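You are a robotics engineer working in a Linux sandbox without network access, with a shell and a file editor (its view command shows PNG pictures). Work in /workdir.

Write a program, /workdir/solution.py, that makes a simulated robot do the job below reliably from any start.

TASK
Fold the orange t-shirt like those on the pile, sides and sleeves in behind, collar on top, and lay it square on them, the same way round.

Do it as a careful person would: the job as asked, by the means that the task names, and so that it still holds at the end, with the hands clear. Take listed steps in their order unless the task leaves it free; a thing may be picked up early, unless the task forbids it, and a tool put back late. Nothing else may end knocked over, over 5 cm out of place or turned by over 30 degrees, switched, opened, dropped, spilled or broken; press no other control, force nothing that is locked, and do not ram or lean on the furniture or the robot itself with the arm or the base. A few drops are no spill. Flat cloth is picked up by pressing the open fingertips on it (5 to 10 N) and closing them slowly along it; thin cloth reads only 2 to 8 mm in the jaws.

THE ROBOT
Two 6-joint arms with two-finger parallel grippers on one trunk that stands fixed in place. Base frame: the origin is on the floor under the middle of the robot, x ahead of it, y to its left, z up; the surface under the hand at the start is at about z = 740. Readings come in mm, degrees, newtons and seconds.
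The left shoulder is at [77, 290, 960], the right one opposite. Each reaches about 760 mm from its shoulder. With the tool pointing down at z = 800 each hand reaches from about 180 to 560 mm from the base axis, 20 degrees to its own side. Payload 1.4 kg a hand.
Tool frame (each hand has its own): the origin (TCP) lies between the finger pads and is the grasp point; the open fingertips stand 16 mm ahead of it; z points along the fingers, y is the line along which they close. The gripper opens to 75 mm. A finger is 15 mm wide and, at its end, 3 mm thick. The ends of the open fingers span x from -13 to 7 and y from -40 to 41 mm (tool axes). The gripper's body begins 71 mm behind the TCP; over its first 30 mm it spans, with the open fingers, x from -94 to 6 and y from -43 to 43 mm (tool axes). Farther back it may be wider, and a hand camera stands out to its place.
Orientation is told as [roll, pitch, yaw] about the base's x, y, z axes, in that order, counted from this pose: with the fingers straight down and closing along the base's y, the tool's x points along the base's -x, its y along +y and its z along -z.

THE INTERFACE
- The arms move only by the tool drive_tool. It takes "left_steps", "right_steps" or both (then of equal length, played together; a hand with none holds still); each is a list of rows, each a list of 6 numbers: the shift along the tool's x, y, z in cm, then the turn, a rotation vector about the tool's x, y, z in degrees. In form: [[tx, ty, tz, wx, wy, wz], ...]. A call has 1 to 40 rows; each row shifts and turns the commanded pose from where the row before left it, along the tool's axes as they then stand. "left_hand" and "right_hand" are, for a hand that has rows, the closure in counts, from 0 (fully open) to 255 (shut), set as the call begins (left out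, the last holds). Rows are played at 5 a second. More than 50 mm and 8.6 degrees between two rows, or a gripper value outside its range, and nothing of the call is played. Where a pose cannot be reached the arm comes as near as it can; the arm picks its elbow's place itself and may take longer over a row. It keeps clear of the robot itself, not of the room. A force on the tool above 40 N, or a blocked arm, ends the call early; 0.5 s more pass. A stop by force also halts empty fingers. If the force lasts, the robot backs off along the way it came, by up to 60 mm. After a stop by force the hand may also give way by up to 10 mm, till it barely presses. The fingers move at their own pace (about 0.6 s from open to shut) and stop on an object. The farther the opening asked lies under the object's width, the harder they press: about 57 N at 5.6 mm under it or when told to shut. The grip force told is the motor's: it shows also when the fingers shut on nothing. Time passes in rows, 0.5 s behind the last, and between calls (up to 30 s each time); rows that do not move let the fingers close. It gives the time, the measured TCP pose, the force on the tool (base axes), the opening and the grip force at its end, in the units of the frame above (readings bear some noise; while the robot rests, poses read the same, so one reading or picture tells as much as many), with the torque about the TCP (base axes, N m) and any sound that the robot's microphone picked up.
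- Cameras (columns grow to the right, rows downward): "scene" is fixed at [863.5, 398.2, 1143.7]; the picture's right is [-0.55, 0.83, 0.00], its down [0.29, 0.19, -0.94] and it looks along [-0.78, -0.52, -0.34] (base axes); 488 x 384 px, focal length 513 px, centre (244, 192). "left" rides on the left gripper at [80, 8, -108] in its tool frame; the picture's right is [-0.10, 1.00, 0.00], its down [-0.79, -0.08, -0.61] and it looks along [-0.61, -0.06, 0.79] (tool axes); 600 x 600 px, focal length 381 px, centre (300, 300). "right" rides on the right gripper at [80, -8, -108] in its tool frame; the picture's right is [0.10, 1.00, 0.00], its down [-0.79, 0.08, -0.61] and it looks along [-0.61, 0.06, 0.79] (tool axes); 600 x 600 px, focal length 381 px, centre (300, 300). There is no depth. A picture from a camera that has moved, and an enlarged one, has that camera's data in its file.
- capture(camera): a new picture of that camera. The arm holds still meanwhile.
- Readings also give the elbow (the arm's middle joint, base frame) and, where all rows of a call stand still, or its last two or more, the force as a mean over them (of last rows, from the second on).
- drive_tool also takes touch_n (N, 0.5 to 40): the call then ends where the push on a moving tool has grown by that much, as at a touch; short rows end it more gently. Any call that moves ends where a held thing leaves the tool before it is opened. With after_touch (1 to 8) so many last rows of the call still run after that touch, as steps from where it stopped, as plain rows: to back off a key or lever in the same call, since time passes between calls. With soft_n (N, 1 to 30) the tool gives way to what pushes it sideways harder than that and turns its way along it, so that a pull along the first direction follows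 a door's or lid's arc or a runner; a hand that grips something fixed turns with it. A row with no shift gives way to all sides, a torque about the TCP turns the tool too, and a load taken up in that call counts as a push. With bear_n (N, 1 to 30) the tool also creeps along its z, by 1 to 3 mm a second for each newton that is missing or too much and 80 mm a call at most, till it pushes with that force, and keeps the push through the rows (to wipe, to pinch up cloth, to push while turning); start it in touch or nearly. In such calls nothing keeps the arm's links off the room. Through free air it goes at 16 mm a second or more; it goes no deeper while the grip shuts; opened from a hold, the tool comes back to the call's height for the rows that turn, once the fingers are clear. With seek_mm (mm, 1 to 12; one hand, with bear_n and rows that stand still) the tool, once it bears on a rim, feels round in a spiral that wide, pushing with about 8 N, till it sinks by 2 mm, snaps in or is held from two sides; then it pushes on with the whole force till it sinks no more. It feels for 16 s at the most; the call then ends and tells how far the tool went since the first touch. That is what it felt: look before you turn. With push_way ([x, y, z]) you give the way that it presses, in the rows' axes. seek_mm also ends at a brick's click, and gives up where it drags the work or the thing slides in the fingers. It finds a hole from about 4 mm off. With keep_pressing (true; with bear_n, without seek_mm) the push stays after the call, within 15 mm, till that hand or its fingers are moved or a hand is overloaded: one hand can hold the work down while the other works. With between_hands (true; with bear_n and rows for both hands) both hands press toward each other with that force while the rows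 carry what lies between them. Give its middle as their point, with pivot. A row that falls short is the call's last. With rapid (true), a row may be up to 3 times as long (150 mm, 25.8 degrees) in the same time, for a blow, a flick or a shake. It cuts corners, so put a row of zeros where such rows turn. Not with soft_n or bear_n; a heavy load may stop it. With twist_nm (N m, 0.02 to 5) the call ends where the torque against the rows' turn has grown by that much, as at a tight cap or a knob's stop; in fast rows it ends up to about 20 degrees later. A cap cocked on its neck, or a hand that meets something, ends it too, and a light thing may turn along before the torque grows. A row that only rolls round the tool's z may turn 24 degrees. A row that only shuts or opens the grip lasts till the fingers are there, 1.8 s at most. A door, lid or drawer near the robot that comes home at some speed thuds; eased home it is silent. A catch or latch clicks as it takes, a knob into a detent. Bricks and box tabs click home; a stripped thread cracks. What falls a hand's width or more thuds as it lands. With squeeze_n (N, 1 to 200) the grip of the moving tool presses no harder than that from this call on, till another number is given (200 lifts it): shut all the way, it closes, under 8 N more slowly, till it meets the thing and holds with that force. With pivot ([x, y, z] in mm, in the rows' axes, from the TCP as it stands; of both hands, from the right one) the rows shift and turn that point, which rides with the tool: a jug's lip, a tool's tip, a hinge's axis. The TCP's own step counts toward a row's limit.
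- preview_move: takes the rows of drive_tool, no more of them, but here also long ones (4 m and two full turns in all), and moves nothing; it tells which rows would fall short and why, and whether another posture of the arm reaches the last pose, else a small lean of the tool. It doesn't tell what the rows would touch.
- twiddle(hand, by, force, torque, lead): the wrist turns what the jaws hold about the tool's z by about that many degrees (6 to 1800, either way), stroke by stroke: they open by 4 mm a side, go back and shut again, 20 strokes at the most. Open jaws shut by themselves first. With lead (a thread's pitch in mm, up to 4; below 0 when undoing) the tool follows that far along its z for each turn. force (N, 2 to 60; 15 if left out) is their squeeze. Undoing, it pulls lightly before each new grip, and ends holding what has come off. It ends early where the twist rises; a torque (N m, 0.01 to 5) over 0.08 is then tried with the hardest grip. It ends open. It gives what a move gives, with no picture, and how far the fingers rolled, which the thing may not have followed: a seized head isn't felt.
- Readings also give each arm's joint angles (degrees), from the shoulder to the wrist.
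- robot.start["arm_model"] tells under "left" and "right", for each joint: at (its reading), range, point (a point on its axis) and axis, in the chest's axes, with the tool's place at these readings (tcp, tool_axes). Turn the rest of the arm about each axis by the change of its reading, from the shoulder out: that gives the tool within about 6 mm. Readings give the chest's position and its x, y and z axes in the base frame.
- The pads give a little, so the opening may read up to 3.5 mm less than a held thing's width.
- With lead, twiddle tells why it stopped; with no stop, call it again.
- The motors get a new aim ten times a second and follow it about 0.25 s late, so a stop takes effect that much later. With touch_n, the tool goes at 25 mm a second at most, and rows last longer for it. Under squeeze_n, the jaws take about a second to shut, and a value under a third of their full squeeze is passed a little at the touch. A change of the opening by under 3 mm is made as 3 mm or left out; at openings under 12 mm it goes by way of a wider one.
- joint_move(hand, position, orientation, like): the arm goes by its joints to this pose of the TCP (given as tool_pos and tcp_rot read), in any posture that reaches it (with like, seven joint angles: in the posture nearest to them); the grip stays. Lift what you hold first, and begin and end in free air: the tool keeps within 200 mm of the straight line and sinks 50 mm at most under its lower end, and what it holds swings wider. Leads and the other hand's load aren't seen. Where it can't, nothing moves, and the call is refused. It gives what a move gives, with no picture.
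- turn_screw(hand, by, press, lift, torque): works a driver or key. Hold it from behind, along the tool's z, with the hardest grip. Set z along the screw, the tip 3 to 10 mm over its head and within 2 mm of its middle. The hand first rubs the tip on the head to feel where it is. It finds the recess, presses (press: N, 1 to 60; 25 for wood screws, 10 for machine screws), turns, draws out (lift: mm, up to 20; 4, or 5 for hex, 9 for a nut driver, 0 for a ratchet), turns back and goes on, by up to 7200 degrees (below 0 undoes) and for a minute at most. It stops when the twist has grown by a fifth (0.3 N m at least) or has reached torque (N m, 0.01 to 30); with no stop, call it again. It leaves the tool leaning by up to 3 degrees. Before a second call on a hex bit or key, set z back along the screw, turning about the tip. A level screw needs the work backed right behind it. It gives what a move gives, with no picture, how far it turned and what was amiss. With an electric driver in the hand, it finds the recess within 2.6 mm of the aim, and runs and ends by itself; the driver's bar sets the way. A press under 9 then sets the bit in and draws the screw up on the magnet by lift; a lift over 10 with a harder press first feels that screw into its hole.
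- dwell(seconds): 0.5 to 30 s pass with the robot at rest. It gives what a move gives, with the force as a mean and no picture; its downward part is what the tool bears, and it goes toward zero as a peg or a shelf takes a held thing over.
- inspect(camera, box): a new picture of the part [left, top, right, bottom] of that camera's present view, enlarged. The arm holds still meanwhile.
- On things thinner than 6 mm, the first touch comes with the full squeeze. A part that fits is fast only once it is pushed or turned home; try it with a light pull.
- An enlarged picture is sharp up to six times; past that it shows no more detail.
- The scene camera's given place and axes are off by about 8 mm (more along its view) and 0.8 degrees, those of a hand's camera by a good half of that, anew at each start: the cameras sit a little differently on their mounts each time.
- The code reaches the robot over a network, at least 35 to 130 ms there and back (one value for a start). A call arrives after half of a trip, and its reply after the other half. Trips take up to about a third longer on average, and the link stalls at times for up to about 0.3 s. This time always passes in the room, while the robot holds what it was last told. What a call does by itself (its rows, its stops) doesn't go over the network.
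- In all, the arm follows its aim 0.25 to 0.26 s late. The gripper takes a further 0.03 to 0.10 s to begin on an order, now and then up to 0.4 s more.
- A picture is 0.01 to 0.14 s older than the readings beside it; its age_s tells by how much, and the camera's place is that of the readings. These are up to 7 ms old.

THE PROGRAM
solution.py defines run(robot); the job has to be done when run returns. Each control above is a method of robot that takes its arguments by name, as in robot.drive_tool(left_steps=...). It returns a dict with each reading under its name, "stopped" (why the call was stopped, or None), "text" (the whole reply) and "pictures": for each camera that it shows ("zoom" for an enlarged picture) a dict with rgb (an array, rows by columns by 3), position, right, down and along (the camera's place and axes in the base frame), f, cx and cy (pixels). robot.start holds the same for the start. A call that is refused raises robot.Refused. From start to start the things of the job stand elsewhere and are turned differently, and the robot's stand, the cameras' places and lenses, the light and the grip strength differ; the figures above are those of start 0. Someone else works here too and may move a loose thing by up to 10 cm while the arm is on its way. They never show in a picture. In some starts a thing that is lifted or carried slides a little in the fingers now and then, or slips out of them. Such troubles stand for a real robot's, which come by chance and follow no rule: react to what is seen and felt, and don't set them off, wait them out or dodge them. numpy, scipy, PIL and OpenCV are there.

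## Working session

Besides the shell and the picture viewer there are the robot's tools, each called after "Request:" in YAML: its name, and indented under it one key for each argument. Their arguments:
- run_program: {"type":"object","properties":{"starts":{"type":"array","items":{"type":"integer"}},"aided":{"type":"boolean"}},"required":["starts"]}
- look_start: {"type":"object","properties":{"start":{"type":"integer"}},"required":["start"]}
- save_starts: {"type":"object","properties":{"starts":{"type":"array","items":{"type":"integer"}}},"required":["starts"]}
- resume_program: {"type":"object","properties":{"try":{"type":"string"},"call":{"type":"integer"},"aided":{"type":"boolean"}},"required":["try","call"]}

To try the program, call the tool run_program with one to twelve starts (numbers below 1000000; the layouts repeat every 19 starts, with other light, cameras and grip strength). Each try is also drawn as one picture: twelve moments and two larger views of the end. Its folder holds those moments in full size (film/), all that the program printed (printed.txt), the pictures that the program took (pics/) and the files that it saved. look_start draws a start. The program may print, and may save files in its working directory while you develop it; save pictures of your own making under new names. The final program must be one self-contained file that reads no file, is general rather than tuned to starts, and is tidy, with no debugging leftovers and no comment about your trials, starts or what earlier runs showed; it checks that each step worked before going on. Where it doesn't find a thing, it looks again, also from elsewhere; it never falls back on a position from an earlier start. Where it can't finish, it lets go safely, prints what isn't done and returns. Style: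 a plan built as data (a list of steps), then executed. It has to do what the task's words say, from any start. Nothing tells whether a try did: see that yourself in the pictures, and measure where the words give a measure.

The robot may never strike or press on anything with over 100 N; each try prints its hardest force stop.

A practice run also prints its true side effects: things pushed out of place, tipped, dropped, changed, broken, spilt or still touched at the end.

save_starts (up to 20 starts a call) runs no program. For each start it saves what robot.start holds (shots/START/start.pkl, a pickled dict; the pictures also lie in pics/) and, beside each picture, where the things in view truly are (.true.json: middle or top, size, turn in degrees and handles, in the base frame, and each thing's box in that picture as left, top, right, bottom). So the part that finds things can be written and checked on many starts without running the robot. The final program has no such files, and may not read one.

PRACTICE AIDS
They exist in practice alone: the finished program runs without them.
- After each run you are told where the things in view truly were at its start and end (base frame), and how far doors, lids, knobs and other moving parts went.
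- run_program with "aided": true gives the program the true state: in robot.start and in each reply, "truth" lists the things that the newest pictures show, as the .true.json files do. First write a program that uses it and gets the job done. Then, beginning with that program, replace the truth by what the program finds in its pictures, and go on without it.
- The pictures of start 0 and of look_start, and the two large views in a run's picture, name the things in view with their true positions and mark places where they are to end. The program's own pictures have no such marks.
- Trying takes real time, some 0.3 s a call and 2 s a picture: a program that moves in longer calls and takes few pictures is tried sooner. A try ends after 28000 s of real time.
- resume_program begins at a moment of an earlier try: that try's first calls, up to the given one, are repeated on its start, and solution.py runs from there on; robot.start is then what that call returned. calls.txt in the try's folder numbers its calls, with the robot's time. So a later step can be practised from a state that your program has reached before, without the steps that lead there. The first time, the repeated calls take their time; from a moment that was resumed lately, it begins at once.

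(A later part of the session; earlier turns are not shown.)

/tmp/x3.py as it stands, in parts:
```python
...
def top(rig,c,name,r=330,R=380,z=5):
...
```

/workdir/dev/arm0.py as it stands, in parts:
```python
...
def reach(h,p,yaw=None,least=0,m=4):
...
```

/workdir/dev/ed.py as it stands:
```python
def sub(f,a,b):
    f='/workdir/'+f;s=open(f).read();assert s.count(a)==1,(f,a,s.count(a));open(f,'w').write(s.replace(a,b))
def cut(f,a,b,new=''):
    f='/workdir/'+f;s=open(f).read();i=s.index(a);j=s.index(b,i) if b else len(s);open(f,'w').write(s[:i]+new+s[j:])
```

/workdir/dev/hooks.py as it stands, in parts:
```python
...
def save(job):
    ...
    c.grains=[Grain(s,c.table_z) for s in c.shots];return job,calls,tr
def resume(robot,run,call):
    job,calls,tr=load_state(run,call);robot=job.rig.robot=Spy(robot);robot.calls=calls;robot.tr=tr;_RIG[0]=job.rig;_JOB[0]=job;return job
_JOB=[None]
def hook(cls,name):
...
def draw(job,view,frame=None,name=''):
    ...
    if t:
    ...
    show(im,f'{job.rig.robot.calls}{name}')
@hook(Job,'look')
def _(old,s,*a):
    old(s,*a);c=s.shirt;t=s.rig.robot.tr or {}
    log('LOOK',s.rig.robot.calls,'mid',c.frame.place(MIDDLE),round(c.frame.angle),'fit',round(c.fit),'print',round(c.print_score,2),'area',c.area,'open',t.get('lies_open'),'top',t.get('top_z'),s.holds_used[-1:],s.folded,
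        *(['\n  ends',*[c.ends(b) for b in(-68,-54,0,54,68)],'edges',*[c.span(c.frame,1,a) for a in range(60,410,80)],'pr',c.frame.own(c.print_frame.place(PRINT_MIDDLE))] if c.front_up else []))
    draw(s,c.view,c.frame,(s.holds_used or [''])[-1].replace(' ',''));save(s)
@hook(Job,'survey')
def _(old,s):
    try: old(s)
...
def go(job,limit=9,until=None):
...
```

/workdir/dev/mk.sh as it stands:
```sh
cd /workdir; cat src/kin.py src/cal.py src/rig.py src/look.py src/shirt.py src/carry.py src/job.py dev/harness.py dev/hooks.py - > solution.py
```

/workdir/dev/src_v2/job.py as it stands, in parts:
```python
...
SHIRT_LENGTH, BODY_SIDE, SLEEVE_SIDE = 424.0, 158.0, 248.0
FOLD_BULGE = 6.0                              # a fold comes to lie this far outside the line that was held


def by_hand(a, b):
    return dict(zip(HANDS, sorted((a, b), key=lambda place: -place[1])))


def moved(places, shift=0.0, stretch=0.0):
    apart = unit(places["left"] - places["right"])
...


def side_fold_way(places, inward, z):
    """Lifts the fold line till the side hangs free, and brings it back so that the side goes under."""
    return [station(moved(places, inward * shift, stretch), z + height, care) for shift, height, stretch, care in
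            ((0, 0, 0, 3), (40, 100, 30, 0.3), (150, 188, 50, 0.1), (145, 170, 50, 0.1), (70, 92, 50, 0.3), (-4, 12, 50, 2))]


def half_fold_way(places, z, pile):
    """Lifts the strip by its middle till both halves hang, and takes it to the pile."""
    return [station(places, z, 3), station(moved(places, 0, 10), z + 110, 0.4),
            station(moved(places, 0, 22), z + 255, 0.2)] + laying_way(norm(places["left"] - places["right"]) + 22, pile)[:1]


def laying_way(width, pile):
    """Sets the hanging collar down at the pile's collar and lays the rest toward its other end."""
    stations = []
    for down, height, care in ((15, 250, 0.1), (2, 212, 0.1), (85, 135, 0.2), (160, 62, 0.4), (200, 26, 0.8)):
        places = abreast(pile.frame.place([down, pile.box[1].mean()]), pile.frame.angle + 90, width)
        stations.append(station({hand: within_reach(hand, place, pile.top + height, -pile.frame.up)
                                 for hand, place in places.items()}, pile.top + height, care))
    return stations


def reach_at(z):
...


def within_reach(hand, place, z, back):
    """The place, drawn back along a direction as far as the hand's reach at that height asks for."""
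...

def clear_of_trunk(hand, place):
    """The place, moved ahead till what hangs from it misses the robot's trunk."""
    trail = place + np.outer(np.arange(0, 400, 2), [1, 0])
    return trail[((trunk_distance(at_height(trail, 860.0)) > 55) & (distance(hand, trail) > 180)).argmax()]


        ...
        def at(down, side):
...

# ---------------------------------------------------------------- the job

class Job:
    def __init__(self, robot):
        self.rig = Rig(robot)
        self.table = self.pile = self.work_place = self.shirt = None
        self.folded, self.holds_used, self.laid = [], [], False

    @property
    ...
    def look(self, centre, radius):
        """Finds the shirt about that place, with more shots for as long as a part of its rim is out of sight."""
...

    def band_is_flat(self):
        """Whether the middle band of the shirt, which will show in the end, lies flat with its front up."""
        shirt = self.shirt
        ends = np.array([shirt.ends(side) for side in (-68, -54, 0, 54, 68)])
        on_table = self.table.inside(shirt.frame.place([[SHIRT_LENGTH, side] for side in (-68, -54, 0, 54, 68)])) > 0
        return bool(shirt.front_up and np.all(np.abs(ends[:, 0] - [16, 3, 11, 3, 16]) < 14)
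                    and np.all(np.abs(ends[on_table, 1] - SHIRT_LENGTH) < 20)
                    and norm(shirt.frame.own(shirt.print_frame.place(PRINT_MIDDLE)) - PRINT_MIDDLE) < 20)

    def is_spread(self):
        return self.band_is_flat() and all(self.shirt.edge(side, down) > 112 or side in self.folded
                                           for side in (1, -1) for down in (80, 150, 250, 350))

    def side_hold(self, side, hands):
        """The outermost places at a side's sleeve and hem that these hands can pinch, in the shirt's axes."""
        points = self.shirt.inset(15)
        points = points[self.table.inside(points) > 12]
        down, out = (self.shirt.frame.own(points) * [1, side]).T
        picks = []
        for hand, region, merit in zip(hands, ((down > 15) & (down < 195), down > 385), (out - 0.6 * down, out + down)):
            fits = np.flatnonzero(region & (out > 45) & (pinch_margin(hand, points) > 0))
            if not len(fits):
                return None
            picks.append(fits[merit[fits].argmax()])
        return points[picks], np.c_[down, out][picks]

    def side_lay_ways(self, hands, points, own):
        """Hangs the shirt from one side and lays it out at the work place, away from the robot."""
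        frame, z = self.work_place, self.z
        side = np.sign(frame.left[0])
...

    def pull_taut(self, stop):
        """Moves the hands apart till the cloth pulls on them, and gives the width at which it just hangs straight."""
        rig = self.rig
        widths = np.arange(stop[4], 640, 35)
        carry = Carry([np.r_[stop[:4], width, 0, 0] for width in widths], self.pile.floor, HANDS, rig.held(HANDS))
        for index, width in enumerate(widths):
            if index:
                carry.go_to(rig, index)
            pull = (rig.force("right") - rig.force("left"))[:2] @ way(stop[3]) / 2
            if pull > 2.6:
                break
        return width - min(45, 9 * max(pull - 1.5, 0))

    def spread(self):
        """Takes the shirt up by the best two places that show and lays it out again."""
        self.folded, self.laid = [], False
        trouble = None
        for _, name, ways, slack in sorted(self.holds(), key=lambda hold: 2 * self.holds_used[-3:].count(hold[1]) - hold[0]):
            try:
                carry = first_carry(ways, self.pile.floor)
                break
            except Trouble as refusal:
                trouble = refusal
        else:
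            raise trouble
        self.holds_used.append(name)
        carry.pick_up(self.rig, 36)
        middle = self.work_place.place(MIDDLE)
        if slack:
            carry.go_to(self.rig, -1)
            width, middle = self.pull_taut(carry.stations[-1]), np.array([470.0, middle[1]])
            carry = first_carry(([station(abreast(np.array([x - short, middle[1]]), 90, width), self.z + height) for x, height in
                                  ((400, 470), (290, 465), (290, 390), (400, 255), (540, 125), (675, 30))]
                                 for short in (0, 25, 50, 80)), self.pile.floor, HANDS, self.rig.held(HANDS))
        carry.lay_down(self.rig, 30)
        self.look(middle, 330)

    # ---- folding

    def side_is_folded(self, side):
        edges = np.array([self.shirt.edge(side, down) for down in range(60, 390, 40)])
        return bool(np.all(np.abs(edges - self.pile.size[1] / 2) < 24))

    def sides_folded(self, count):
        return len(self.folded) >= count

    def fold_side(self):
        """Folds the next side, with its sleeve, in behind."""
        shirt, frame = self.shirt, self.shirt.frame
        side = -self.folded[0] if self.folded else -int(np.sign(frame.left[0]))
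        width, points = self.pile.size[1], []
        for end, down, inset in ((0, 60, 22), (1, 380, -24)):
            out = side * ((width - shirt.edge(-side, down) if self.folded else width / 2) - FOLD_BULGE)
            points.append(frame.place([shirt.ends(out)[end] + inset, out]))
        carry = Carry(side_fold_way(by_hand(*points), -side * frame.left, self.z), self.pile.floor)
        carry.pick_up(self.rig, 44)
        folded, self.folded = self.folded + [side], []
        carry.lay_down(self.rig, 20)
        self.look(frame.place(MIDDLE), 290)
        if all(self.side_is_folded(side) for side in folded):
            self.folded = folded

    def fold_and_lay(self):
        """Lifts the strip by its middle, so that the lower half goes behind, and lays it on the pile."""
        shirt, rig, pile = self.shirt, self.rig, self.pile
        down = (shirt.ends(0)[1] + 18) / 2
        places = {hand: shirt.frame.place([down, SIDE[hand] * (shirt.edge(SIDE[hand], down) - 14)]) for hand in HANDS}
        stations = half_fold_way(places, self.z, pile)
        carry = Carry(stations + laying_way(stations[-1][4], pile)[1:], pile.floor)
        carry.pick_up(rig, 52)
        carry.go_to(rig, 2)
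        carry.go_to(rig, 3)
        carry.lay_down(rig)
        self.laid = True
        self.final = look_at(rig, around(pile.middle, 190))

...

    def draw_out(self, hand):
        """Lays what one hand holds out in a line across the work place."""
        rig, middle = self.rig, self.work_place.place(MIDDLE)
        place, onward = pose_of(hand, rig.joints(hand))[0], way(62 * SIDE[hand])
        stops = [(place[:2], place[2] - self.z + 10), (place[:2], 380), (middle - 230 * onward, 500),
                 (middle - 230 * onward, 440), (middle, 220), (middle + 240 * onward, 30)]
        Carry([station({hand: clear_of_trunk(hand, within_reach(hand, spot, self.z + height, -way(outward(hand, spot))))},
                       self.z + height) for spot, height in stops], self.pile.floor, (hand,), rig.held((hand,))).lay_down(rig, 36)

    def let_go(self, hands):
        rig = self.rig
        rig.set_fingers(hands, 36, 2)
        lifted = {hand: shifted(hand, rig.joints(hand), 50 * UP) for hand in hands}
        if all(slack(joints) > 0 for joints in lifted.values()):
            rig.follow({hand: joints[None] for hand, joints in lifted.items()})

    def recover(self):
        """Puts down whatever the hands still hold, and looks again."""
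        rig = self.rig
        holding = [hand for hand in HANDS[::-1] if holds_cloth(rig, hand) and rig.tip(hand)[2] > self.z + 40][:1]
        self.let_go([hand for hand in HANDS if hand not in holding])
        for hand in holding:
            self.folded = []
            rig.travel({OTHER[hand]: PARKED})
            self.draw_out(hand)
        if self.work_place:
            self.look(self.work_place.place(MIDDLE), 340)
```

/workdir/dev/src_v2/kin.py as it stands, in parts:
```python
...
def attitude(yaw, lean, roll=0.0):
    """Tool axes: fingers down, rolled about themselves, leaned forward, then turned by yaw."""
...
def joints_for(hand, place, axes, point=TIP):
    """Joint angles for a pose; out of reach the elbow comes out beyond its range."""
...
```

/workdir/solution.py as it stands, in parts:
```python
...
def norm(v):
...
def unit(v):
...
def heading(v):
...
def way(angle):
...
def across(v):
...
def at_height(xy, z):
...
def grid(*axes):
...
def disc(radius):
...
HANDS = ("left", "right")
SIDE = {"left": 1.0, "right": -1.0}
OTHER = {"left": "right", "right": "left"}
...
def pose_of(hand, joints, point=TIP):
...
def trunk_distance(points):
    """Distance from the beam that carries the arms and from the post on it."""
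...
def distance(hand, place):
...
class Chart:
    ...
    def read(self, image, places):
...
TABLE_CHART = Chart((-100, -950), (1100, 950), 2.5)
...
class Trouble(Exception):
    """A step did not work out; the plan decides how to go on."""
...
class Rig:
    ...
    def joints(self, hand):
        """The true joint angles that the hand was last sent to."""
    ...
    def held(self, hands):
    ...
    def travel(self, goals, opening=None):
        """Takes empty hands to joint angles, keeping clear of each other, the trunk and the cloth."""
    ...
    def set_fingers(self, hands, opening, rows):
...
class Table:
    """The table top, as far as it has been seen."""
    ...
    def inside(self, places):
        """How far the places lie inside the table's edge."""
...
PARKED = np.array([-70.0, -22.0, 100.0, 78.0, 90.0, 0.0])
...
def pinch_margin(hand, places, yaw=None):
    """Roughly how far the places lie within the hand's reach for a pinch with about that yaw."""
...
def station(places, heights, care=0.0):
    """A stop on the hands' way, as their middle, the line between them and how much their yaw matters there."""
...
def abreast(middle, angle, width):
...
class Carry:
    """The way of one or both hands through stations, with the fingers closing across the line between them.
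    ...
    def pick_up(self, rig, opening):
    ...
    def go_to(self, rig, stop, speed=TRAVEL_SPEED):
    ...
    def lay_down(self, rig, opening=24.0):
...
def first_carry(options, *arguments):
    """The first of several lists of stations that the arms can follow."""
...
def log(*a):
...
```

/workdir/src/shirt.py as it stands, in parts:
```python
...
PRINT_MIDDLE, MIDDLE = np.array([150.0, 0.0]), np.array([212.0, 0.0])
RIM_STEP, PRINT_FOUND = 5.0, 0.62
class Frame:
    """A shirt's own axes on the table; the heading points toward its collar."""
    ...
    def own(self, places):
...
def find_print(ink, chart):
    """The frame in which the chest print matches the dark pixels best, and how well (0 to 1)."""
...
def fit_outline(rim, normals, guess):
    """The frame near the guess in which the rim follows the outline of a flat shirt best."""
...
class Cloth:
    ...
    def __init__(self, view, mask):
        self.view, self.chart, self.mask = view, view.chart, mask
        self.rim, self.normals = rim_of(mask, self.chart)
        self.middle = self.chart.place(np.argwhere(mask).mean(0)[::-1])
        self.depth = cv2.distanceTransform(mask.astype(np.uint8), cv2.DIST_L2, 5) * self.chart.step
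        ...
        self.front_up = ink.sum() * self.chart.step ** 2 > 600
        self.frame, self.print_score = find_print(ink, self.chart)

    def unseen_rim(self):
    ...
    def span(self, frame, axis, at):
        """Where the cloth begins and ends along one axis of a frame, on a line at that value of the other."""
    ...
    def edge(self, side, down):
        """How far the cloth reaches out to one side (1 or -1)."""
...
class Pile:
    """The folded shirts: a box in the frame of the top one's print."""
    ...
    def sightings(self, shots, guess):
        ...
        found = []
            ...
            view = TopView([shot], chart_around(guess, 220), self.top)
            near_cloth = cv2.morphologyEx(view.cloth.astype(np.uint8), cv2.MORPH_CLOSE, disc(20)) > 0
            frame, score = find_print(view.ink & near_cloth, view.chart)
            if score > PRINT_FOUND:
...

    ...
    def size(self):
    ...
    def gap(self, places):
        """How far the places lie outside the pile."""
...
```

```bash
cd /workdir; python3 - <<'E'
exec(open('dev/ed.py').read())
sub('src/shirt.py','''        self.frame, self.print_score = find_print(ink, self.chart)
''','''        self.print_frame, self.print_score = find_print(ink, self.chart)
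        self.frame = fit_outline(self.rim, self.normals, self.print_frame) if self.print_score > PRINT_FOUND else None
''')
sub('src/shirt.py','''            near_cloth = cv2.morphologyEx(view.cloth.astype(np.uint8), cv2.MORPH_CLOSE, disc(20)) > 0
''','''            near_cloth = cv2.erode(cv2.dilate(view.cloth.astype(np.uint8), disc(20)), disc(28)) > 0
''')
cut('src/job.py','def side_fold_way','def half_fold_way','''def side_fold_way(places, inward, z):
    """Lifts the fold line till the side hangs free, and brings it back so that the side goes under."""
    return [station(moved(places, inward * shift, stretch), z + height, care) for shift, height, stretch, care in
            ((0, 0, 0, 3), (40, 100, 30, 0.3), (150, 188, 50, 0.1), (145, 170, 50, 0.1), (70, 92, 50, 0.3), (-4, 12, 50, 2))]


def carried_fold_way(places, inward, new_places, new_inward, z):
    """The same fold, but the whole shirt is lifted by its line and laid out anew in another place."""
    hanging = [station(reachable(moved(spots, towards * shift, 50), z + height), z + height, 0.05) for spots, towards, shift, height in
               ((places, inward, 90, 365), (new_places, new_inward, 365, 365), (new_places, new_inward, 355, 325))]
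    return side_fold_way(places, inward, z)[:2] + hanging + side_fold_way(new_places, new_inward, z)[3:]


def spreading_way(frame, width, z):
    """Sets the lower end of the hanging shirt down and draws it out, so that the held edge ends at the frame's hem."""
    line = frame.angle + (90 if frame.up[0] > 0 else -90)
    return [station(reachable(abreast(frame.place([down, 0]), line, width), z + height), z + height, care) for down, height, care in
            ((-50, HANGING_HEIGHT, 0.1), (-45, 415, 0.1), (200, 205, 0.1), (340, 78, 0.3), (HELD_EDGE, 22, 1))]


''')
cut('src/job.py','def clear_of_trunk','# ---------------------------------------------------------------- the job','''def reachable(places, z):
    """The places, moved till the hands reach them at that height and what hangs from them misses the trunk."""
    found = {}
    for hand, place in places.items():
        trail = within_reach(hand, place, z, -way(0)) + np.outer(np.arange(0, 400, 2), way(0))
        found[hand] = trail[((trunk_distance(at_height(trail, 860.0)) > 50) & (distance(hand, trail) > 180)).argmax()]
    return found


def best_frames(angles, margins_of):
    """For each heading the cost and the frame in which a list of margins (mm) is met best; the cheapest first."""
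    middles, found = grid(np.arange(260, 600, 10), np.arange(-350, 450, 10)), []
    for angle in angles:
        margins = margins_of(lambda *own: middles + Frame((0, 0), angle, MIDDLE).place(own), angle)
        cost = sum(np.exp(np.minimum(-margin / 14, 30)) for margin in margins)
        found.append((cost.min(), Frame(middles[cost.argmin()], angle, MIDDLE)))
    return sorted(found, key=lambda one: one[0])


def fold_hands(angle):
    """The hands that take a fold line's collar end and hem end, for a shirt with that heading."""
    return HANDS if way(angle)[1] > 0 else HANDS[::-1]


def find_work_place(table, pile):
    """The frame in which the shirt is best folded: on the table, off the pile and with all folds in reach."""
    def margins_of(at, angle):
        upper, lower = fold_hands(angle)
        for side, hand in zip((1, -1), HANDS):
            yield from (pinch_margin(upper, at(45, 83 * side), angle), pinch_margin(lower, at(400, 83 * side), angle),
                        pinch_margin(hand, at(220, 76 * side), angle + 90), at(220, 76 * side)[:, 0] - 340,
                        695 - distance(upper, at(80, 243 * side)), table.inside(at(424, 90 * side)) + 12,
                        table.inside(at(20, 90 * side)) + 12, table.inside(at(424, BODY_SIDE * side)) + 55,
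                        pile.gap(at(424, 130 * side)), pile.gap(at(424, 90 * side)) - 25, pile.gap(at(15, 90 * side)) - 25,
                        pile.gap(at(280, 130 * side)), pile.gap(at(150, 200 * side)), pile.gap(at(212 + 80 * side, 0)) - 90)

    checked = []
    for cost, frame in best_frames(np.r_[-126:-45:12, 54:127:12], margins_of)[:9]:
        places = {hand: frame.place([220, 76 * SIDE[hand]]) for hand in HANDS}
        try:
            checked.append((cost + Carry(half_fold_way(places, pile.bottom, pile), pile.floor).cost / 5, frame))
        except Trouble:
            continue
    if not checked:
        raise Trouble("there is no place where both hands could fold the shirt and take it to the pile")
    return min(checked, key=lambda one: one[0])[1]


def spreading_places(table, pile, width, toward, next_hands=None):
    """Frames in which to lay the shirt out, toward the robot or away, so that its corners or a fold line can be taken."""
    def margins_of(at, angle):
        for hand in HANDS:
            side = SIDE[hand] if toward else -SIDE[hand]
            first, last = at(-45, side * width / 2), at(HELD_EDGE, side * width / 2)
            yield from (reach_at(pile.bottom + 430) + 10 - distance(hand, first), distance(hand, first) - 170, first[:, 0] - 180,
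                        reach_at(pile.bottom + 22) - distance(hand, last), distance(hand, last) - 200, last[:, 0] - 225,
                        pile.gap(last) - 35, pile.gap(at(212, 165 * side)), pile.gap(at(60, 165 * side)),
                        table.inside(last) + 25, table.inside(at(20, 90 * side)))
            if not next_hands:
                yield pinch_margin(hand, at(10, 130 * side))
            elif hand == next_hands[1]:
                yield 355 * way(angle)[1] * SIDE[next_hands[0]] - 100
                for holder, down in zip(next_hands, (45, 400)):
                    yield from (pinch_margin(holder, at(down, 85 * side), angle) - 10, table.inside(at(down, 85 * side)) - 25)

    return [frame for _, frame in best_frames(np.arange(-60, 61, 6) + (0 if toward else 180), margins_of)[:5]]


''')
sub('src/job.py','''FOLD_BULGE = 6.0 ''','''HELD_EDGE, HANGING_HEIGHT = 406.0, 465.0
FOLD_BULGE = 6.0 ''')
sub('src/job.py','''def by_hand(a, b):
    return dict(zip(HANDS, sorted((a, b), key=lambda place: -place[1])))


''','')
sub('src/job.py','''        self.folded, self.holds_used, self.laid = [], [], False
''','''        self.folded, self.trailing, self.hem_holds, self.laid = [], None, 0, False
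''')
cut('src/job.py','    def band_is_flat','    def pull_taut','''    def band_is_flat(self):
        """Whether the middle band of the shirt, which will show in the end, lies flat with its front up."""
        shirt, sides = self.shirt, (-68, -54, 0, 54, 68)
        if shirt.frame is None:
            return False
        ends = np.array([shirt.ends(side) for side in sides])
        on_table = self.table.inside(shirt.frame.place([[SHIRT_LENGTH, side] for side in sides])) > 0
        return bool(np.all(np.abs(ends[:, 0] - [16, 3, 11, 3, 16]) < 14) and np.all(np.abs(ends[on_table, 1] - SHIRT_LENGTH) < 20)
                    and norm(shirt.frame.own(shirt.print_frame.place(PRINT_MIDDLE)) - PRINT_MIDDLE) < 20)

    def is_spread(self):
        return self.band_is_flat() and all(self.shirt.edge(side, down) > 112 or side in self.folded
                                           for side in (1, -1) for down in (80, 150, 250, 350))

    def corner_pairs(self, leading):
        """Places for the hands, the best first: the two corners that lead in a direction, or else the cloth's two ends."""
        points = self.shirt.inset(18)
        points = points[(self.table.inside(points) > 14) & (self.pile.gap(points) > 35)]
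        lines = points[:, None] - points
        merit = norm(lines) if leading is None else (points[:, None] + points) @ leading + 0.6 * np.abs(lines @ across(leading))
        fits = (np.outer(*(pinch_margin(hand, points) > -8 for hand in HANDS))
                & (norm(lines) > 150) & (lines[..., 1] > -0.35 * norm(lines)))
        for _ in range(8):
            if fits.any():
                pair = points[list(np.unravel_index(np.where(fits, merit + 0.05 * lines[..., 1], -np.inf).argmax(), fits.shape))]
                fits &= ~np.outer(*(norm(points - place) < 25 for place in pair))
                yield dict(zip(HANDS, pair))

''')
sub('src/job.py','''        carry = Carry([np.r_[stop[:4], width, 0, 0] for width in widths], self.pile.floor, HANDS, rig.held(HANDS))''',
'''        carry = Carry([np.r_[stop[:4], width, stop[5:]] for width in widths], self.pile.floor, 90, HANDS, rig.held(HANDS))''')
cut('src/job.py','    def spread(self)','    # ---- folding','''    def spread(self):
        """Takes the shirt up by its hem, or by the corners that hung lowest, and lays it out with its print on top."""
        rig, shirt, z, floor = self.rig, self.shirt, self.z, self.pile.floor
        by_hem = shirt.frame is not None and self.hem_holds < 1 + all(shirt.ends(side)[1] > 408 for side in (-110, 0, 110))
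        leading = -shirt.frame.up if by_hem else self.trailing
        self.folded, self.trailing, self.hem_holds, self.laid = [], None, by_hem * (self.hem_holds + 1), False
        above = np.array([430.0, self.work_place.place(MIDDLE)[1] / 2])
        try:
            carry = first_carry(([station(places, z, 1), station(places, z + 150, 0.1),
                                  station(abreast(above, 90, norm(places["left"] - places["right"]) - 20), z + HANGING_HEIGHT, 0.5)]
                                 for places in self.corner_pairs(leading)), floor, 90)
        except Trouble:
            return self.fetch()
        top_faces_away = (carry.stations[0, :2] - shirt.middle) @ across(way(carry.stations[0, 3])) > 0
        carry.pick_up(rig, 36)
        carry.go_to(rig, -1)
        width = self.pull_taut(carry.stations[-1])
        frames = spreading_places(self.table, self.pile, width, top_faces_away == shirt.front_up,
                                  fold_hands(self.work_place.angle) if by_hem else None)
        hanging = station(abreast(above, 90, width), z + HANGING_HEIGHT)
        carry = first_carry(([hanging] + spreading_way(frame, width, z) for frame in frames), floor, 90, HANDS, rig.held(HANDS))
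        carry.lay_down(rig, 30)
        first, last = carry.stations[[1, -1], :2]
        self.trailing = unit(first - last)
        self.look(last + 200 * self.trailing, 320)

''')
cut('src/job.py','    def fold_side(self)','    def fold_and_lay','''    def fold_line(self, side):
        """The collar end and the hem end of the line along which that side is to be folded, in the shirt's axes."""
        shirt, width, ends = self.shirt, self.pile.size[1] - 4, []
        for end, down, inset in ((0, 60, 22), (1, 380, -24)):
            out = side * ((width - shirt.edge(-side, down) if self.folded else width / 2) - FOLD_BULGE)
            ends.append([shirt.ends(out)[end] + inset, out])
        return np.array(ends)

    def fold_side(self):
        """Folds the next side, with its sleeve, in behind; the first fold also takes the shirt to the work place."""
        frame, new_frame, plans = self.shirt.frame, self.shirt.frame if self.folded else self.work_place, []
        for side in {1, -1} - set(self.folded):
            here, there = ((dict(zip(fold_hands(new_frame.angle), one.place(self.fold_line(side)))), -side * one.left)
                           for one in (frame, new_frame))
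            try:
                plans.append((Carry(side_fold_way(*here, self.z) if self.folded else carried_fold_way(*here, *there, self.z),
                                    self.pile.floor), side))
            except Trouble:
                continue
        if not plans:
            return self.spread()
        carry, side = min(plans, key=lambda plan: plan[0].cost)
        carry.pick_up(self.rig, 44)
        folded, self.folded, self.trailing, self.hem_holds = self.folded + [side], [], None, 0
        carry.lay_down(self.rig, 20)
        self.look(new_frame.place(MIDDLE), 290)
        if self.band_is_flat() and all(self.side_is_folded(side) for side in folded):
            self.folded = folded

''')
cut('src/job.py','    def draw_out','    def let_go','''    def fetch(self):
        """Takes the shirt with one hand where both cannot get at it."""
        points = self.shirt.inset(18)
        points = points[(self.table.inside(points) > 14) & (self.pile.gap(points) > 35)]
        if not len(points):
            raise Trouble("no part of the shirt lies free on the table")
        merits = {hand: np.minimum(pinch_margin(hand, points), 40) * 5 + norm(points - self.shirt.middle) for hand in HANDS}
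        hand = max(HANDS, key=lambda one: merits[one].max())
        place = points[merits[hand].argmax()]
        Carry([station({hand: place}, self.z + height) for height in (0, 60)], self.pile.floor, 0, (hand,)).pick_up(self.rig, 40)
        self.draw_out(hand)

    def draw_out(self, hand):
        """Lays what one hand holds out in a line across the work place."""
        rig, middle = self.rig, self.work_place.place(MIDDLE)
        place, onward = pose_of(hand, rig.joints(hand))[0], way(62 * SIDE[hand])
        stops = [(place[:2], place[2] - self.z + 10), (place[:2], 380), (middle - 230 * onward, 500),
                 (middle - 230 * onward, 440), (middle, 220), (middle + 240 * onward, 30)]
        self.folded, self.trailing = [], None
        Carry([station(reachable({hand: spot}, self.z + height), self.z + height) for spot, height in stops],
              self.pile.floor, 0, (hand,), rig.held((hand,))).lay_down(rig, 36)
        self.look(middle, 340)

''')
sub('src/job.py','rig.set_fingers(hands, 36, 2)','rig.set_fingers(hands, 36)')
cut('src/job.py','        for hand in holding:',None,'''        if holding:
            rig.travel({OTHER[holding[0]]: PARKED})
            self.draw_out(holding[0])
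        elif self.work_place:
            self.look(self.work_place.place(MIDDLE), 340)


''')
cut('dev/hooks.py',"@hook(Job,'look')","@hook(Job,'survey')",'''@hook(Job,'look')
def _(old,s,*a):
    old(s,*a);c=s.shirt;t=s.rig.robot.tr or {}
    log('LOOK',s.rig.robot.calls,_TAG[0][2:8],'mid',*((c.frame.place(MIDDLE),round(c.frame.angle)) if c.frame else (c.middle,)),'front',int(c.front_up),'print',round(c.print_score,2),'open',t.get('lies_open'),'top',t.get('top_z'),'hem',s.hem_holds,'band',int(s.band_is_flat()),
        *(['\\n  ends',*[c.ends(b).round() for b in(-68,-54,0,54,68)],'edges',*[c.span(c.frame,1,a).round() for a in range(60,410,80)],'pr',c.frame.own(c.print_frame.place(PRINT_MIDDLE))] if c.frame else []))
    draw(s,c.view,c.frame,_TAG[0][2:8]);save(s)
''')
sub('dev/hooks.py','def resume(robot,run,call):','def resume(robot,run,call,folded=None):')
sub('dev/hooks.py','_JOB[0]=job;return job','_JOB[0]=job;job.folded=folded or job.folded;return job')
E
sh dev/mk.sh <<'E'
def run(robot):
    go(Job(robot),7)
E
cat > dev/fake.py <<'E'
# offline: work places for all layouts
import os;os.chdir('/tmp')
exec(open('/workdir/solution.py').read());log=print
L={0:(463,-353,1,215),2:(513,-203,1,265),3:(463,-253,1,215),6:(463,-203,1,215),9:(513,-303,1,265),10:(463,-303,1,215),16:(513,-253,1,265),1:(789,-134,46,204),17:(718,-205,46,104),15:(612,113,46,259),11:(148,-577,-44,259)}
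def scene_of(k):
    x,y,a,e=L[k];p=Pile.__new__(Pile);p.frame=Frame((x,y),a,(112,0));p.box=np.array([[0,225.],[-92,92]]);p.top,p.bottom=776,740
    t=Table.__new__(Table);t.depth=TABLE_CHART.places()@way(a-1)-e;return t,p
def tile(ims,C,name='a'):
    ims=list(ims);H=max(i.shape[0] for i in ims);W=max(i.shape[1] for i in ims)
    ims=[cv2.copyMakeBorder(i if i.ndim==3 else np.dstack([i]*3),0,H-i.shape[0]+2,0,W-i.shape[1]+2,cv2.BORDER_CONSTANT) for i in ims]
    while len(ims)%C: ims.append(ims[0]*0)
    cv2.imwrite(f'/workdir/pics/{name}.png',np.vstack([np.hstack(ims[i:i+C]) for i in range(0,len(ims),C)])[:,:,::-1])
def fr(f): return f'{f.place(MIDDLE).round().astype(int)}@{f.angle:.0f}'
def cost(*a):
    try: c=Carry(*a);return f'{c.cost:.0f}'+'s'*(len(c.pinches)-1)
    except Trouble as e: return f'<{e}>'
if __name__=='__main__':
  for k in L:
    t,p=scene_of(k);t0=time.time()
    try: f=find_work_place(t,p)
    except Trouble as e: print(k,e);continue
    print(k,'work',fr(f),round(time.time()-t0,1),end=' ');H=fold_hands(f.angle)
    pl={h:f.place([220,76*SIDE[h]]) for h in HANDS};st=half_fold_way(pl,740,p)
    ln=lambda f,s:(dict(zip(H,f.place([[45,85*s],[400,85*s]]))),-s*f.left)
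    print('x2',*[cost(side_fold_way(*ln(f,s),740),p.floor) for s in(1,-1)],'x3',cost(st+laying_way(st[-1][4],p)[1:],p.floor))
    for tw in(0,1):
        for w,nh in((250,None),(450,None),(260,H)):
            g=spreading_places(t,p,w,tw,nh)[0];sw=spreading_way(g,w,740)
            print('    ',['away','toward'][tw],w,fr(g),cost(sw,p.floor,90),*(['x1']+[cost(carried_fold_way(*ln(g,s),*ln(f,s),740),p.floor)[:15] for s in(1,-1)] if nh else []),end='')
        print()
E
python3 dev/fake.py
```

```text
0 work [460  60]@90 6.1 x2 4 3 x3 19s
     away 250 [490   0]@180 6     away 450 [510   0]@180 6     away 260 [460 200]@120 <the arms would be in each other's way> x1 16 <the right hand
     toward 250 [460   0]@0 8     toward 450 [470  70]@-6 7     toward 260 [450  60]@18 <the right hand cannot reach [ 707.   17. 1260.]> x1 25 11
2 work [440 150]@90 5.6 x2 4 3 x3 21s
     away 250 [480 200]@120 17s     away 450 [ 500 -170]@186 6     away 260 [470 210]@120 <the arms would be in each other's way> x1 16 <the right hand
     toward 250 [460 210]@-60 9     toward 450 [470 110]@-6 8     toward 260 [460  60]@18 <the right hand cannot reach [ 707.   17. 1260.]> x1 17 10
3 work [450 120]@90 5.7 x2 4 3 x3 19s
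     away 250 [480 200]@120 17s     away 450 [500 110]@174 6     away 260 [460 200]@120 <the arms would be in each other's way> x1 16 <the right hand
     toward 250 [460  70]@-6 8     toward 450 [470  80]@-6 8     toward 260 [450  60]@18 <the right hand cannot reach [ 707.   17. 1260.]> x1 24 10
6 work [440 160]@-102 5.7 x2 2 3 x3 28s
     away 250 [480 200]@120 17s     away 450 [500 120]@174 6     away 260 [ 460 -170]@240 18s x1 28 14
     toward 250 [450 210]@-60 <the right hand cannot reach [245. 316. 762.]>     toward 450 [470 100]@-6 8     toward 260 [420  20]@-60 <the left hand cannot reach [ 630. -142. 1260.]> x1 13 15
9 work [460  90]@90 6.0 x2 4 3 x3 20s
     away 250 [480 200]@120 17s     away 450 [510  20]@180 6     away 260 [470 200]@120 27s x1 16 <the right hand
     toward 250 [470  10]@0 8     toward 450 [470  10]@0 7     toward 260 [460  60]@18 <the right hand cannot reach [ 707.   17. 1260.]> x1 18 11
10 work [460  90]@90 6.2 x2 4 3 x3 18s
     away 250 [490  10]@180 6     away 450 [500 110]@174 6     away 260 [460 200]@120 <the arms would be in each other's way> x1 16 <the right hand
     toward 250 [460  10]@0 8     toward 450 [470  70]@-6 7     toward 260 [450  60]@18 <the right hand cannot reach [ 707.   17. 1260.]> x1 24 11
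16 work [450 120]@90 6.1 x2 4 3 x3 20s
     away 250 [480 200]@120 17s     away 450 [500 150]@174 6     away 260 [470 200]@120 27s x1 16 <the right hand
     toward 250 [470  70]@-6 8     toward 450 [480  70]@-6 7     toward 260 [460  60]@18 <the right hand cannot reach [ 707.   17. 1260.]> x1 17 10
1 work [440 140]@102 4.5 x2 4 5 x3 33s
     away 250 [480 200]@120 17s     away 450 [490 200]@174 6     away 260 [460 200]@120 <the arms would be in each other's way> x1 16 <the right hand
     toward 250 [450 210]@-60 <the right hand cannot reach [245. 316. 762.]>     toward 450 [480 200]@-18 <the left hand cannot reach [ 781.  483. 1355.]>     toward 260 [460 130]@12 <the left hand cannot reach [ 689.  462. 1355.]> x1 24 12
17 work [450  90]@90 5.5 x2 4 3 x3 25s
     away 250 [480 200]@120 17s     away 450 [490 210]@174 6     away 260 [460 200]@120 <the arms would be in each other's way> x1 15 <the right hand
     toward 250 [460  60]@-6 8     toward 450 [470 100]@-6 7     toward 260 [450  60]@18 <the right hand cannot reach [ 707.   17. 1260.]> x1 24 11
15 work [390 250]@-90 4.1 x2 3 3 x3 43s
     away 250 [510 140]@168 8     away 450 [500 170]@174 6     away 260 [480 130]@192 <the left hand cannot reach [ 213.  353. 1355.]> x1 <the left hand  19
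     toward 250 [470 260]@-48 11     toward 450 [480 230]@-24 <the left hand cannot reach [ 781.  479. 1355.]>     toward 260 [430  50]@-48 <the left hand cannot reach [ 686.   92. 1355.]> x1 20 17
11 there is no place where both hands could fold the shirt and take it to the pile
```

```bash
cd /workdir; python3 - <<'E'
exec(open('dev/ed.py').read())
sub('src/job.py','np.arange(-60, 61, 6)','np.arange(-30, 31, 5)')
sub('src/job.py','pile.floor).cost / 5, frame','pile.floor).cost / 2, frame')
sub('src/job.py','np.r_[-126:-45:12, 54:127:12], margins_of)[:9]','np.r_[-110:-45:12, 50:111:12], margins_of)[:9]')
sub('dev/fake.py',"cost(sw,p.floor,90)","cost(sw,p.floor,90,HANDS,{h:joints_for(h,np.array([430,50+SIDE[h]*w/2,1205]),attitude(0,55)) for h in HANDS})")
sub('dev/fake.py',"sw=spreading_way(g,w,740)","sw=[station(abreast(np.array([430,50]),90,w),1205)]+spreading_way(g,w,740)")
E
sh dev/mk.sh <<'E'
def run(robot):
    go(Job(robot),7)
E
python3 dev/fake.py
```

```text
0 work [450  70]@86 6.2 x2 4 3 x3 19s
     away 250 [490   0]@180 8     away 450 [500 100]@175 7     away 260 [480 110]@155 9 x1 17 <the right hand
     toward 250 [460   0]@0 12     toward 450 [470  60]@-5 11     toward 260 [450  50]@20 12 x1 21 10
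2 work [440 150]@-98 5.6 x2 2 3 x3 29s
     away 250 [500 110]@170 8     away 450 [ 500 -170]@185 8     away 260 [ 490 -160]@210 <the right hand cannot reach [ 723. -176.  762.]> x1 <the left hand  16
     toward 250 [470 120]@-10 13     toward 450 [470 100]@-5 11     toward 260 [ 450 -100]@-15 12 x1 17 26
3 work [450 120]@86 5.8 x2 4 3 x3 19s
     away 250 [490  50]@175 8     away 450 [500 110]@175 7     away 260 [480 110]@155 9 x1 18 <the right hand
     toward 250 [460  60]@-5 12     toward 450 [470  70]@-5 11     toward 260 [450  60]@20 12 x1 22 10
6 work [440 160]@-98 5.0 x2 2 3 x3 27s
     away 250 [500 100]@170 8     away 450 [500 120]@175 7     away 260 [ 480 -160]@210 <the right hand cannot reach [ 713. -176.  762.]> x1 <the left hand  17
     toward 250 [470 120]@-10 13     toward 450 [460 110]@-5 11     toward 260 [ 450 -120]@-15 15 x1 17 27
9 work [450  90]@86 5.9 x2 4 3 x3 20s
     away 250 [500  10]@180 8     away 450 [500 120]@175 7     away 260 [490  90]@160 9 x1 18 <the right hand
     toward 250 [470  10]@0 13     toward 450 [470  10]@0 10     toward 260 [460  70]@15 13 x1 17 10
10 work [450  90]@98 6.3 x2 4 4 x3 18s
     away 250 [490  10]@180 8     away 450 [500 110]@175 7     away 260 [480 110]@155 9 x1 17 <the right hand
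     toward 250 [460  10]@0 12     toward 450 [470  60]@-5 11     toward 260 [450  50]@20 12 x1 22 12
16 work [450 120]@86 5.9 x2 4 3 x3 20s
     away 250 [500  60]@175 8     away 450 [500 140]@175 7     away 260 [490 100]@160 9 x1 19 <the right hand
     toward 250 [470  70]@-5 12     toward 450 [470  70]@-5 11     toward 260 [460  70]@15 13 x1 17 10
1 work [450 140]@98 4.2 x2 4 4 x3 32s
     away 250 [500 150]@165 9     away 450 [490 200]@175 8     away 260 [480 130]@150 11 x1 18 <the right hand
     toward 250 [470 150]@-15 13     toward 450 [470 210]@-15 12     toward 260 [450 130]@15 12 x1 26 11
17 work [450  90]@86 5.3 x2 4 3 x3 25s
     away 250 [500 150]@165 9     away 450 [490 200]@175 8     away 260 [480 110]@155 9 x1 18 <the right hand
     toward 250 [460  50]@-5 12     toward 450 [470 120]@-10 11     toward 260 [450  60]@20 12 x1 22 10
15 work [390 240]@-86 3.9 x2 3 3 x3 38s
     away 250 [510 150]@165 10     away 450 [500 170]@175 7     away 260 [480 130]@190 <the right hand cannot reach [652.  36. 762.]> x1 <the left hand  21
     toward 250 [470 200]@-25 13     toward 450 [480 240]@-25 <the right hand cannot reach [209. 118. 762.]>     toward 260 [470  30]@-30 12 x1 <the right hand 20
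11 there is no place where both hands could fold the shirt and take it to the pile
```

```bash
cd /workdir; python3 - <<'E'
exec(open('dev/ed.py').read())
sub('src/job.py','''        upper, lower = fold_hands(angle)
''','''        upper, lower = fold_hands(angle)
        yield pile.gap(at(0, 0)) - pile.gap(at(SHIRT_LENGTH, 0))
''')
E
sh dev/mk.sh <<'E'
def run(robot):
    go(Job(robot),7)
E
python3 dev/fake.py | sed -n '4,6p;10,12p;28,30p'
```

```text
2 work [440 150]@86 4.0 x2 3 2 x3 21s
     away 250 [500 110]@170 8     away 450 [ 500 -170]@185 8     away 260 [490 150]@150 <the left hand cannot reach [723. 166. 762.]> x1 20 <the right hand
     toward 250 [470 120]@-10 13     toward 450 [470 100]@-5 11     toward 260 [460  70]@15 13 x1 16 10
6 work [440 150]@86 4.3 x2 3 2 x3 20s
     away 250 [500 100]@170 8     away 450 [500 120]@175 7     away 260 [480 110]@160 8 x1 19 <the right hand
     toward 250 [470 120]@-10 13     toward 450 [460 110]@-5 11     toward 260 [450  70]@15 12 x1 22 10
15 work [410 220]@86 4.4 x2 3 2 x3 <the arms would be in each other's way>
     away 250 [510 150]@165 10     away 450 [500 170]@175 7     away 260 [490 140]@160 <the left hand cannot reach [717. 196. 762.]> x1 22 <the right hand
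     toward 250 [470 200]@-25 13     toward 450 [480 240]@-25 <the right hand cannot reach [209. 118. 762.]>     toward 260 [470 170]@10 13 x1 27 12
```

Request:
run_program:
  starts: [0,2,3,5,6,9]
  aided: true

```text
start 0: the program ran to its end; ended at 210 s after 103 calls; force stops 0; side effects: none; picture: runs/024_start0/film.png
truly, at the start (base frame, mm): orange t-shirt middle [498.0, 46.0, 766.0], its own corners (two of the hem, then the upper outer ends) [[516.0, 40.0, 741.0], [480.0, 96.0, 741.0], [457.0, 132.0, 745.0], [565.0, -26.0, 741.0]], the middle of its top edge [494.0, 161.0, 741.0], 24% lying open; folded orange t-shirt middle [463.0, -353.0, 771.0], turned -89.0 degrees; folded orange t-shirt middle [461.0, -350.0, 750.0], turned -91.0 degrees
truly, at the end (base frame, mm): orange t-shirt middle [452.0, 78.0, 746.0], its own corners (two of the hem, then the upper outer ends) [[364.0, -147.0, 742.0], [561.0, -137.0, 744.0], [651.0, 164.0, 741.0], [462.0, 156.0, 742.0]], the middle of its top edge [429.0, 277.0, 742.0], 74% lying open; folded orange t-shirt middle [463.0, -353.0, 771.0], turned -89.0 degrees; folded orange t-shirt middle [461.0, -350.0, 750.0], turned -91.0 degrees

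start 2: the program ran to its end; ended at 210 s after 105 calls; force stops 0; side effects: none; picture: runs/024_start2/film.png
truly, at the start (base frame, mm): orange t-shirt middle [483.0, 260.0, 766.0], its own corners (two of the hem, then the upper outer ends) [[502.0, 256.0, 741.0], [461.0, 308.0, 741.0], [434.0, 341.0, 745.0], [559.0, 196.0, 741.0]], the middle of its top edge [467.0, 374.0, 741.0], 24% lying open; folded orange t-shirt middle [513.0, -203.0, 771.0], turned -89.0 degrees; folded orange t-shirt middle [511.0, -200.0, 750.0], turned -91.0 degrees
truly, at the end (base frame, mm): orange t-shirt middle [551.0, 101.0, 745.0], its own corners (two of the hem, then the upper outer ends) [[330.0, 266.0, 755.0], [343.0, -18.0, 742.0], [622.0, -84.0, 741.0], [667.0, 229.0, 741.0]], the middle of its top edge [745.0, 91.0, 742.0], 90% lying open

start 3: the program ran to its end; ended at 210 s after 96 calls; force stops 0; side effects: none; picture: runs/024_start3/film.png
truly, at the start (base frame, mm): orange t-shirt middle [537.0, 170.0, 766.0], its own corners (two of the hem, then the upper outer ends) [[556.0, 166.0, 741.0], [514.0, 218.0, 741.0], [488.0, 251.0, 745.0], [613.0, 106.0, 741.0]], the middle of its top edge [521.0, 283.0, 741.0], 24% lying open; folded orange t-shirt middle [463.0, -253.0, 771.0], turned -89.0 degrees; folded orange t-shirt middle [461.0, -250.0, 750.0], turned -91.0 degrees
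truly, at the end (base frame, mm): orange t-shirt middle [440.0, 148.0, 747.0], its own corners (two of the hem, then the upper outer ends) [[362.0, -83.0, 742.0], [479.0, -67.0, 742.0], [391.0, 266.0, 748.0], [472.0, 226.0, 741.0]], the middle of its top edge [445.0, 348.0, 742.0], 56% lying open

start 5: the program ran to its end; ended at 224 s after 102 calls; force stops 0; side effects: none; picture: runs/024_start5/film.png
truly, at the start (base frame, mm): orange t-shirt middle [443.0, 48.0, 766.0], its own corners (two of the hem, then the upper outer ends) [[459.0, 39.0, 741.0], [434.0, 101.0, 741.0], [418.0, 140.0, 745.0], [497.0, -35.0, 741.0]], the middle of its top edge [460.0, 161.0, 741.0], 24% lying open; folded orange t-shirt middle [463.0, -353.0, 771.0], turned -89.0 degrees; folded orange t-shirt middle [461.0, -350.0, 750.0], turned -91.0 degrees
truly, at the end (base frame, mm): orange t-shirt middle [445.0, 71.0, 747.0], its own corners (two of the hem, then the upper outer ends) [[391.0, -147.0, 742.0], [486.0, -154.0, 741.0], [406.0, 188.0, 746.0], [462.0, 141.0, 741.0]], the middle of its top edge [461.0, 271.0, 742.0], 55% lying open

start 6: the program ran to its end; ended at 220 s after 103 calls; force stops 0; side effects: none; picture: runs/024_start6/film.png
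truly, at the start (base frame, mm): orange t-shirt middle [530.0, 174.0, 766.0], its own corners (two of the hem, then the upper outer ends) [[546.0, 164.0, 741.0], [524.0, 227.0, 741.0], [510.0, 266.0, 745.0], [580.0, 88.0, 741.0]], the middle of its top edge [553.0, 286.0, 741.0], 24% lying open; folded orange t-shirt middle [463.0, -203.0, 771.0], turned -89.0 degrees; folded orange t-shirt middle [461.0, -200.0, 750.0], turned -91.0 degrees
truly, at the end (base frame, mm): orange t-shirt middle [461.0, 97.0, 747.0], its own corners (two of the hem, then the upper outer ends) [[229.0, 88.0, 739.0], [299.0, -105.0, 742.0], [596.0, -7.0, 741.0], [494.0, 181.0, 741.0]], the middle of its top edge [640.0, 190.0, 742.0], 76% lying open

start 9: the program ran to its end; ended at 196 s after 104 calls; force stops 0; side effects: none; picture: runs/024_start9/film.png
truly, at the start (base frame, mm): orange t-shirt middle [473.0, 46.0, 766.0], its own corners (two of the hem, then the upper outer ends) [[488.0, 35.0, 741.0], [473.0, 100.0, 741.0], [462.0, 141.0, 745.0], [515.0, -43.0, 741.0]], the middle of its top edge [506.0, 156.0, 741.0], 24% lying open; folded orange t-shirt middle [513.0, -303.0, 771.0], turned -89.0 degrees; folded orange t-shirt middle [511.0, -300.0, 750.0], turned -91.0 degrees
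truly, at the end (base frame, mm): orange t-shirt middle [469.0, 110.0, 747.0], its own corners (two of the hem, then the upper outer ends) [[373.0, -119.0, 754.0], [618.0, -80.0, 742.0], [682.0, 221.0, 743.0], [423.0, 155.0, 741.0]], the middle of its top edge [441.0, 305.0, 742.0], 77% lying open
```

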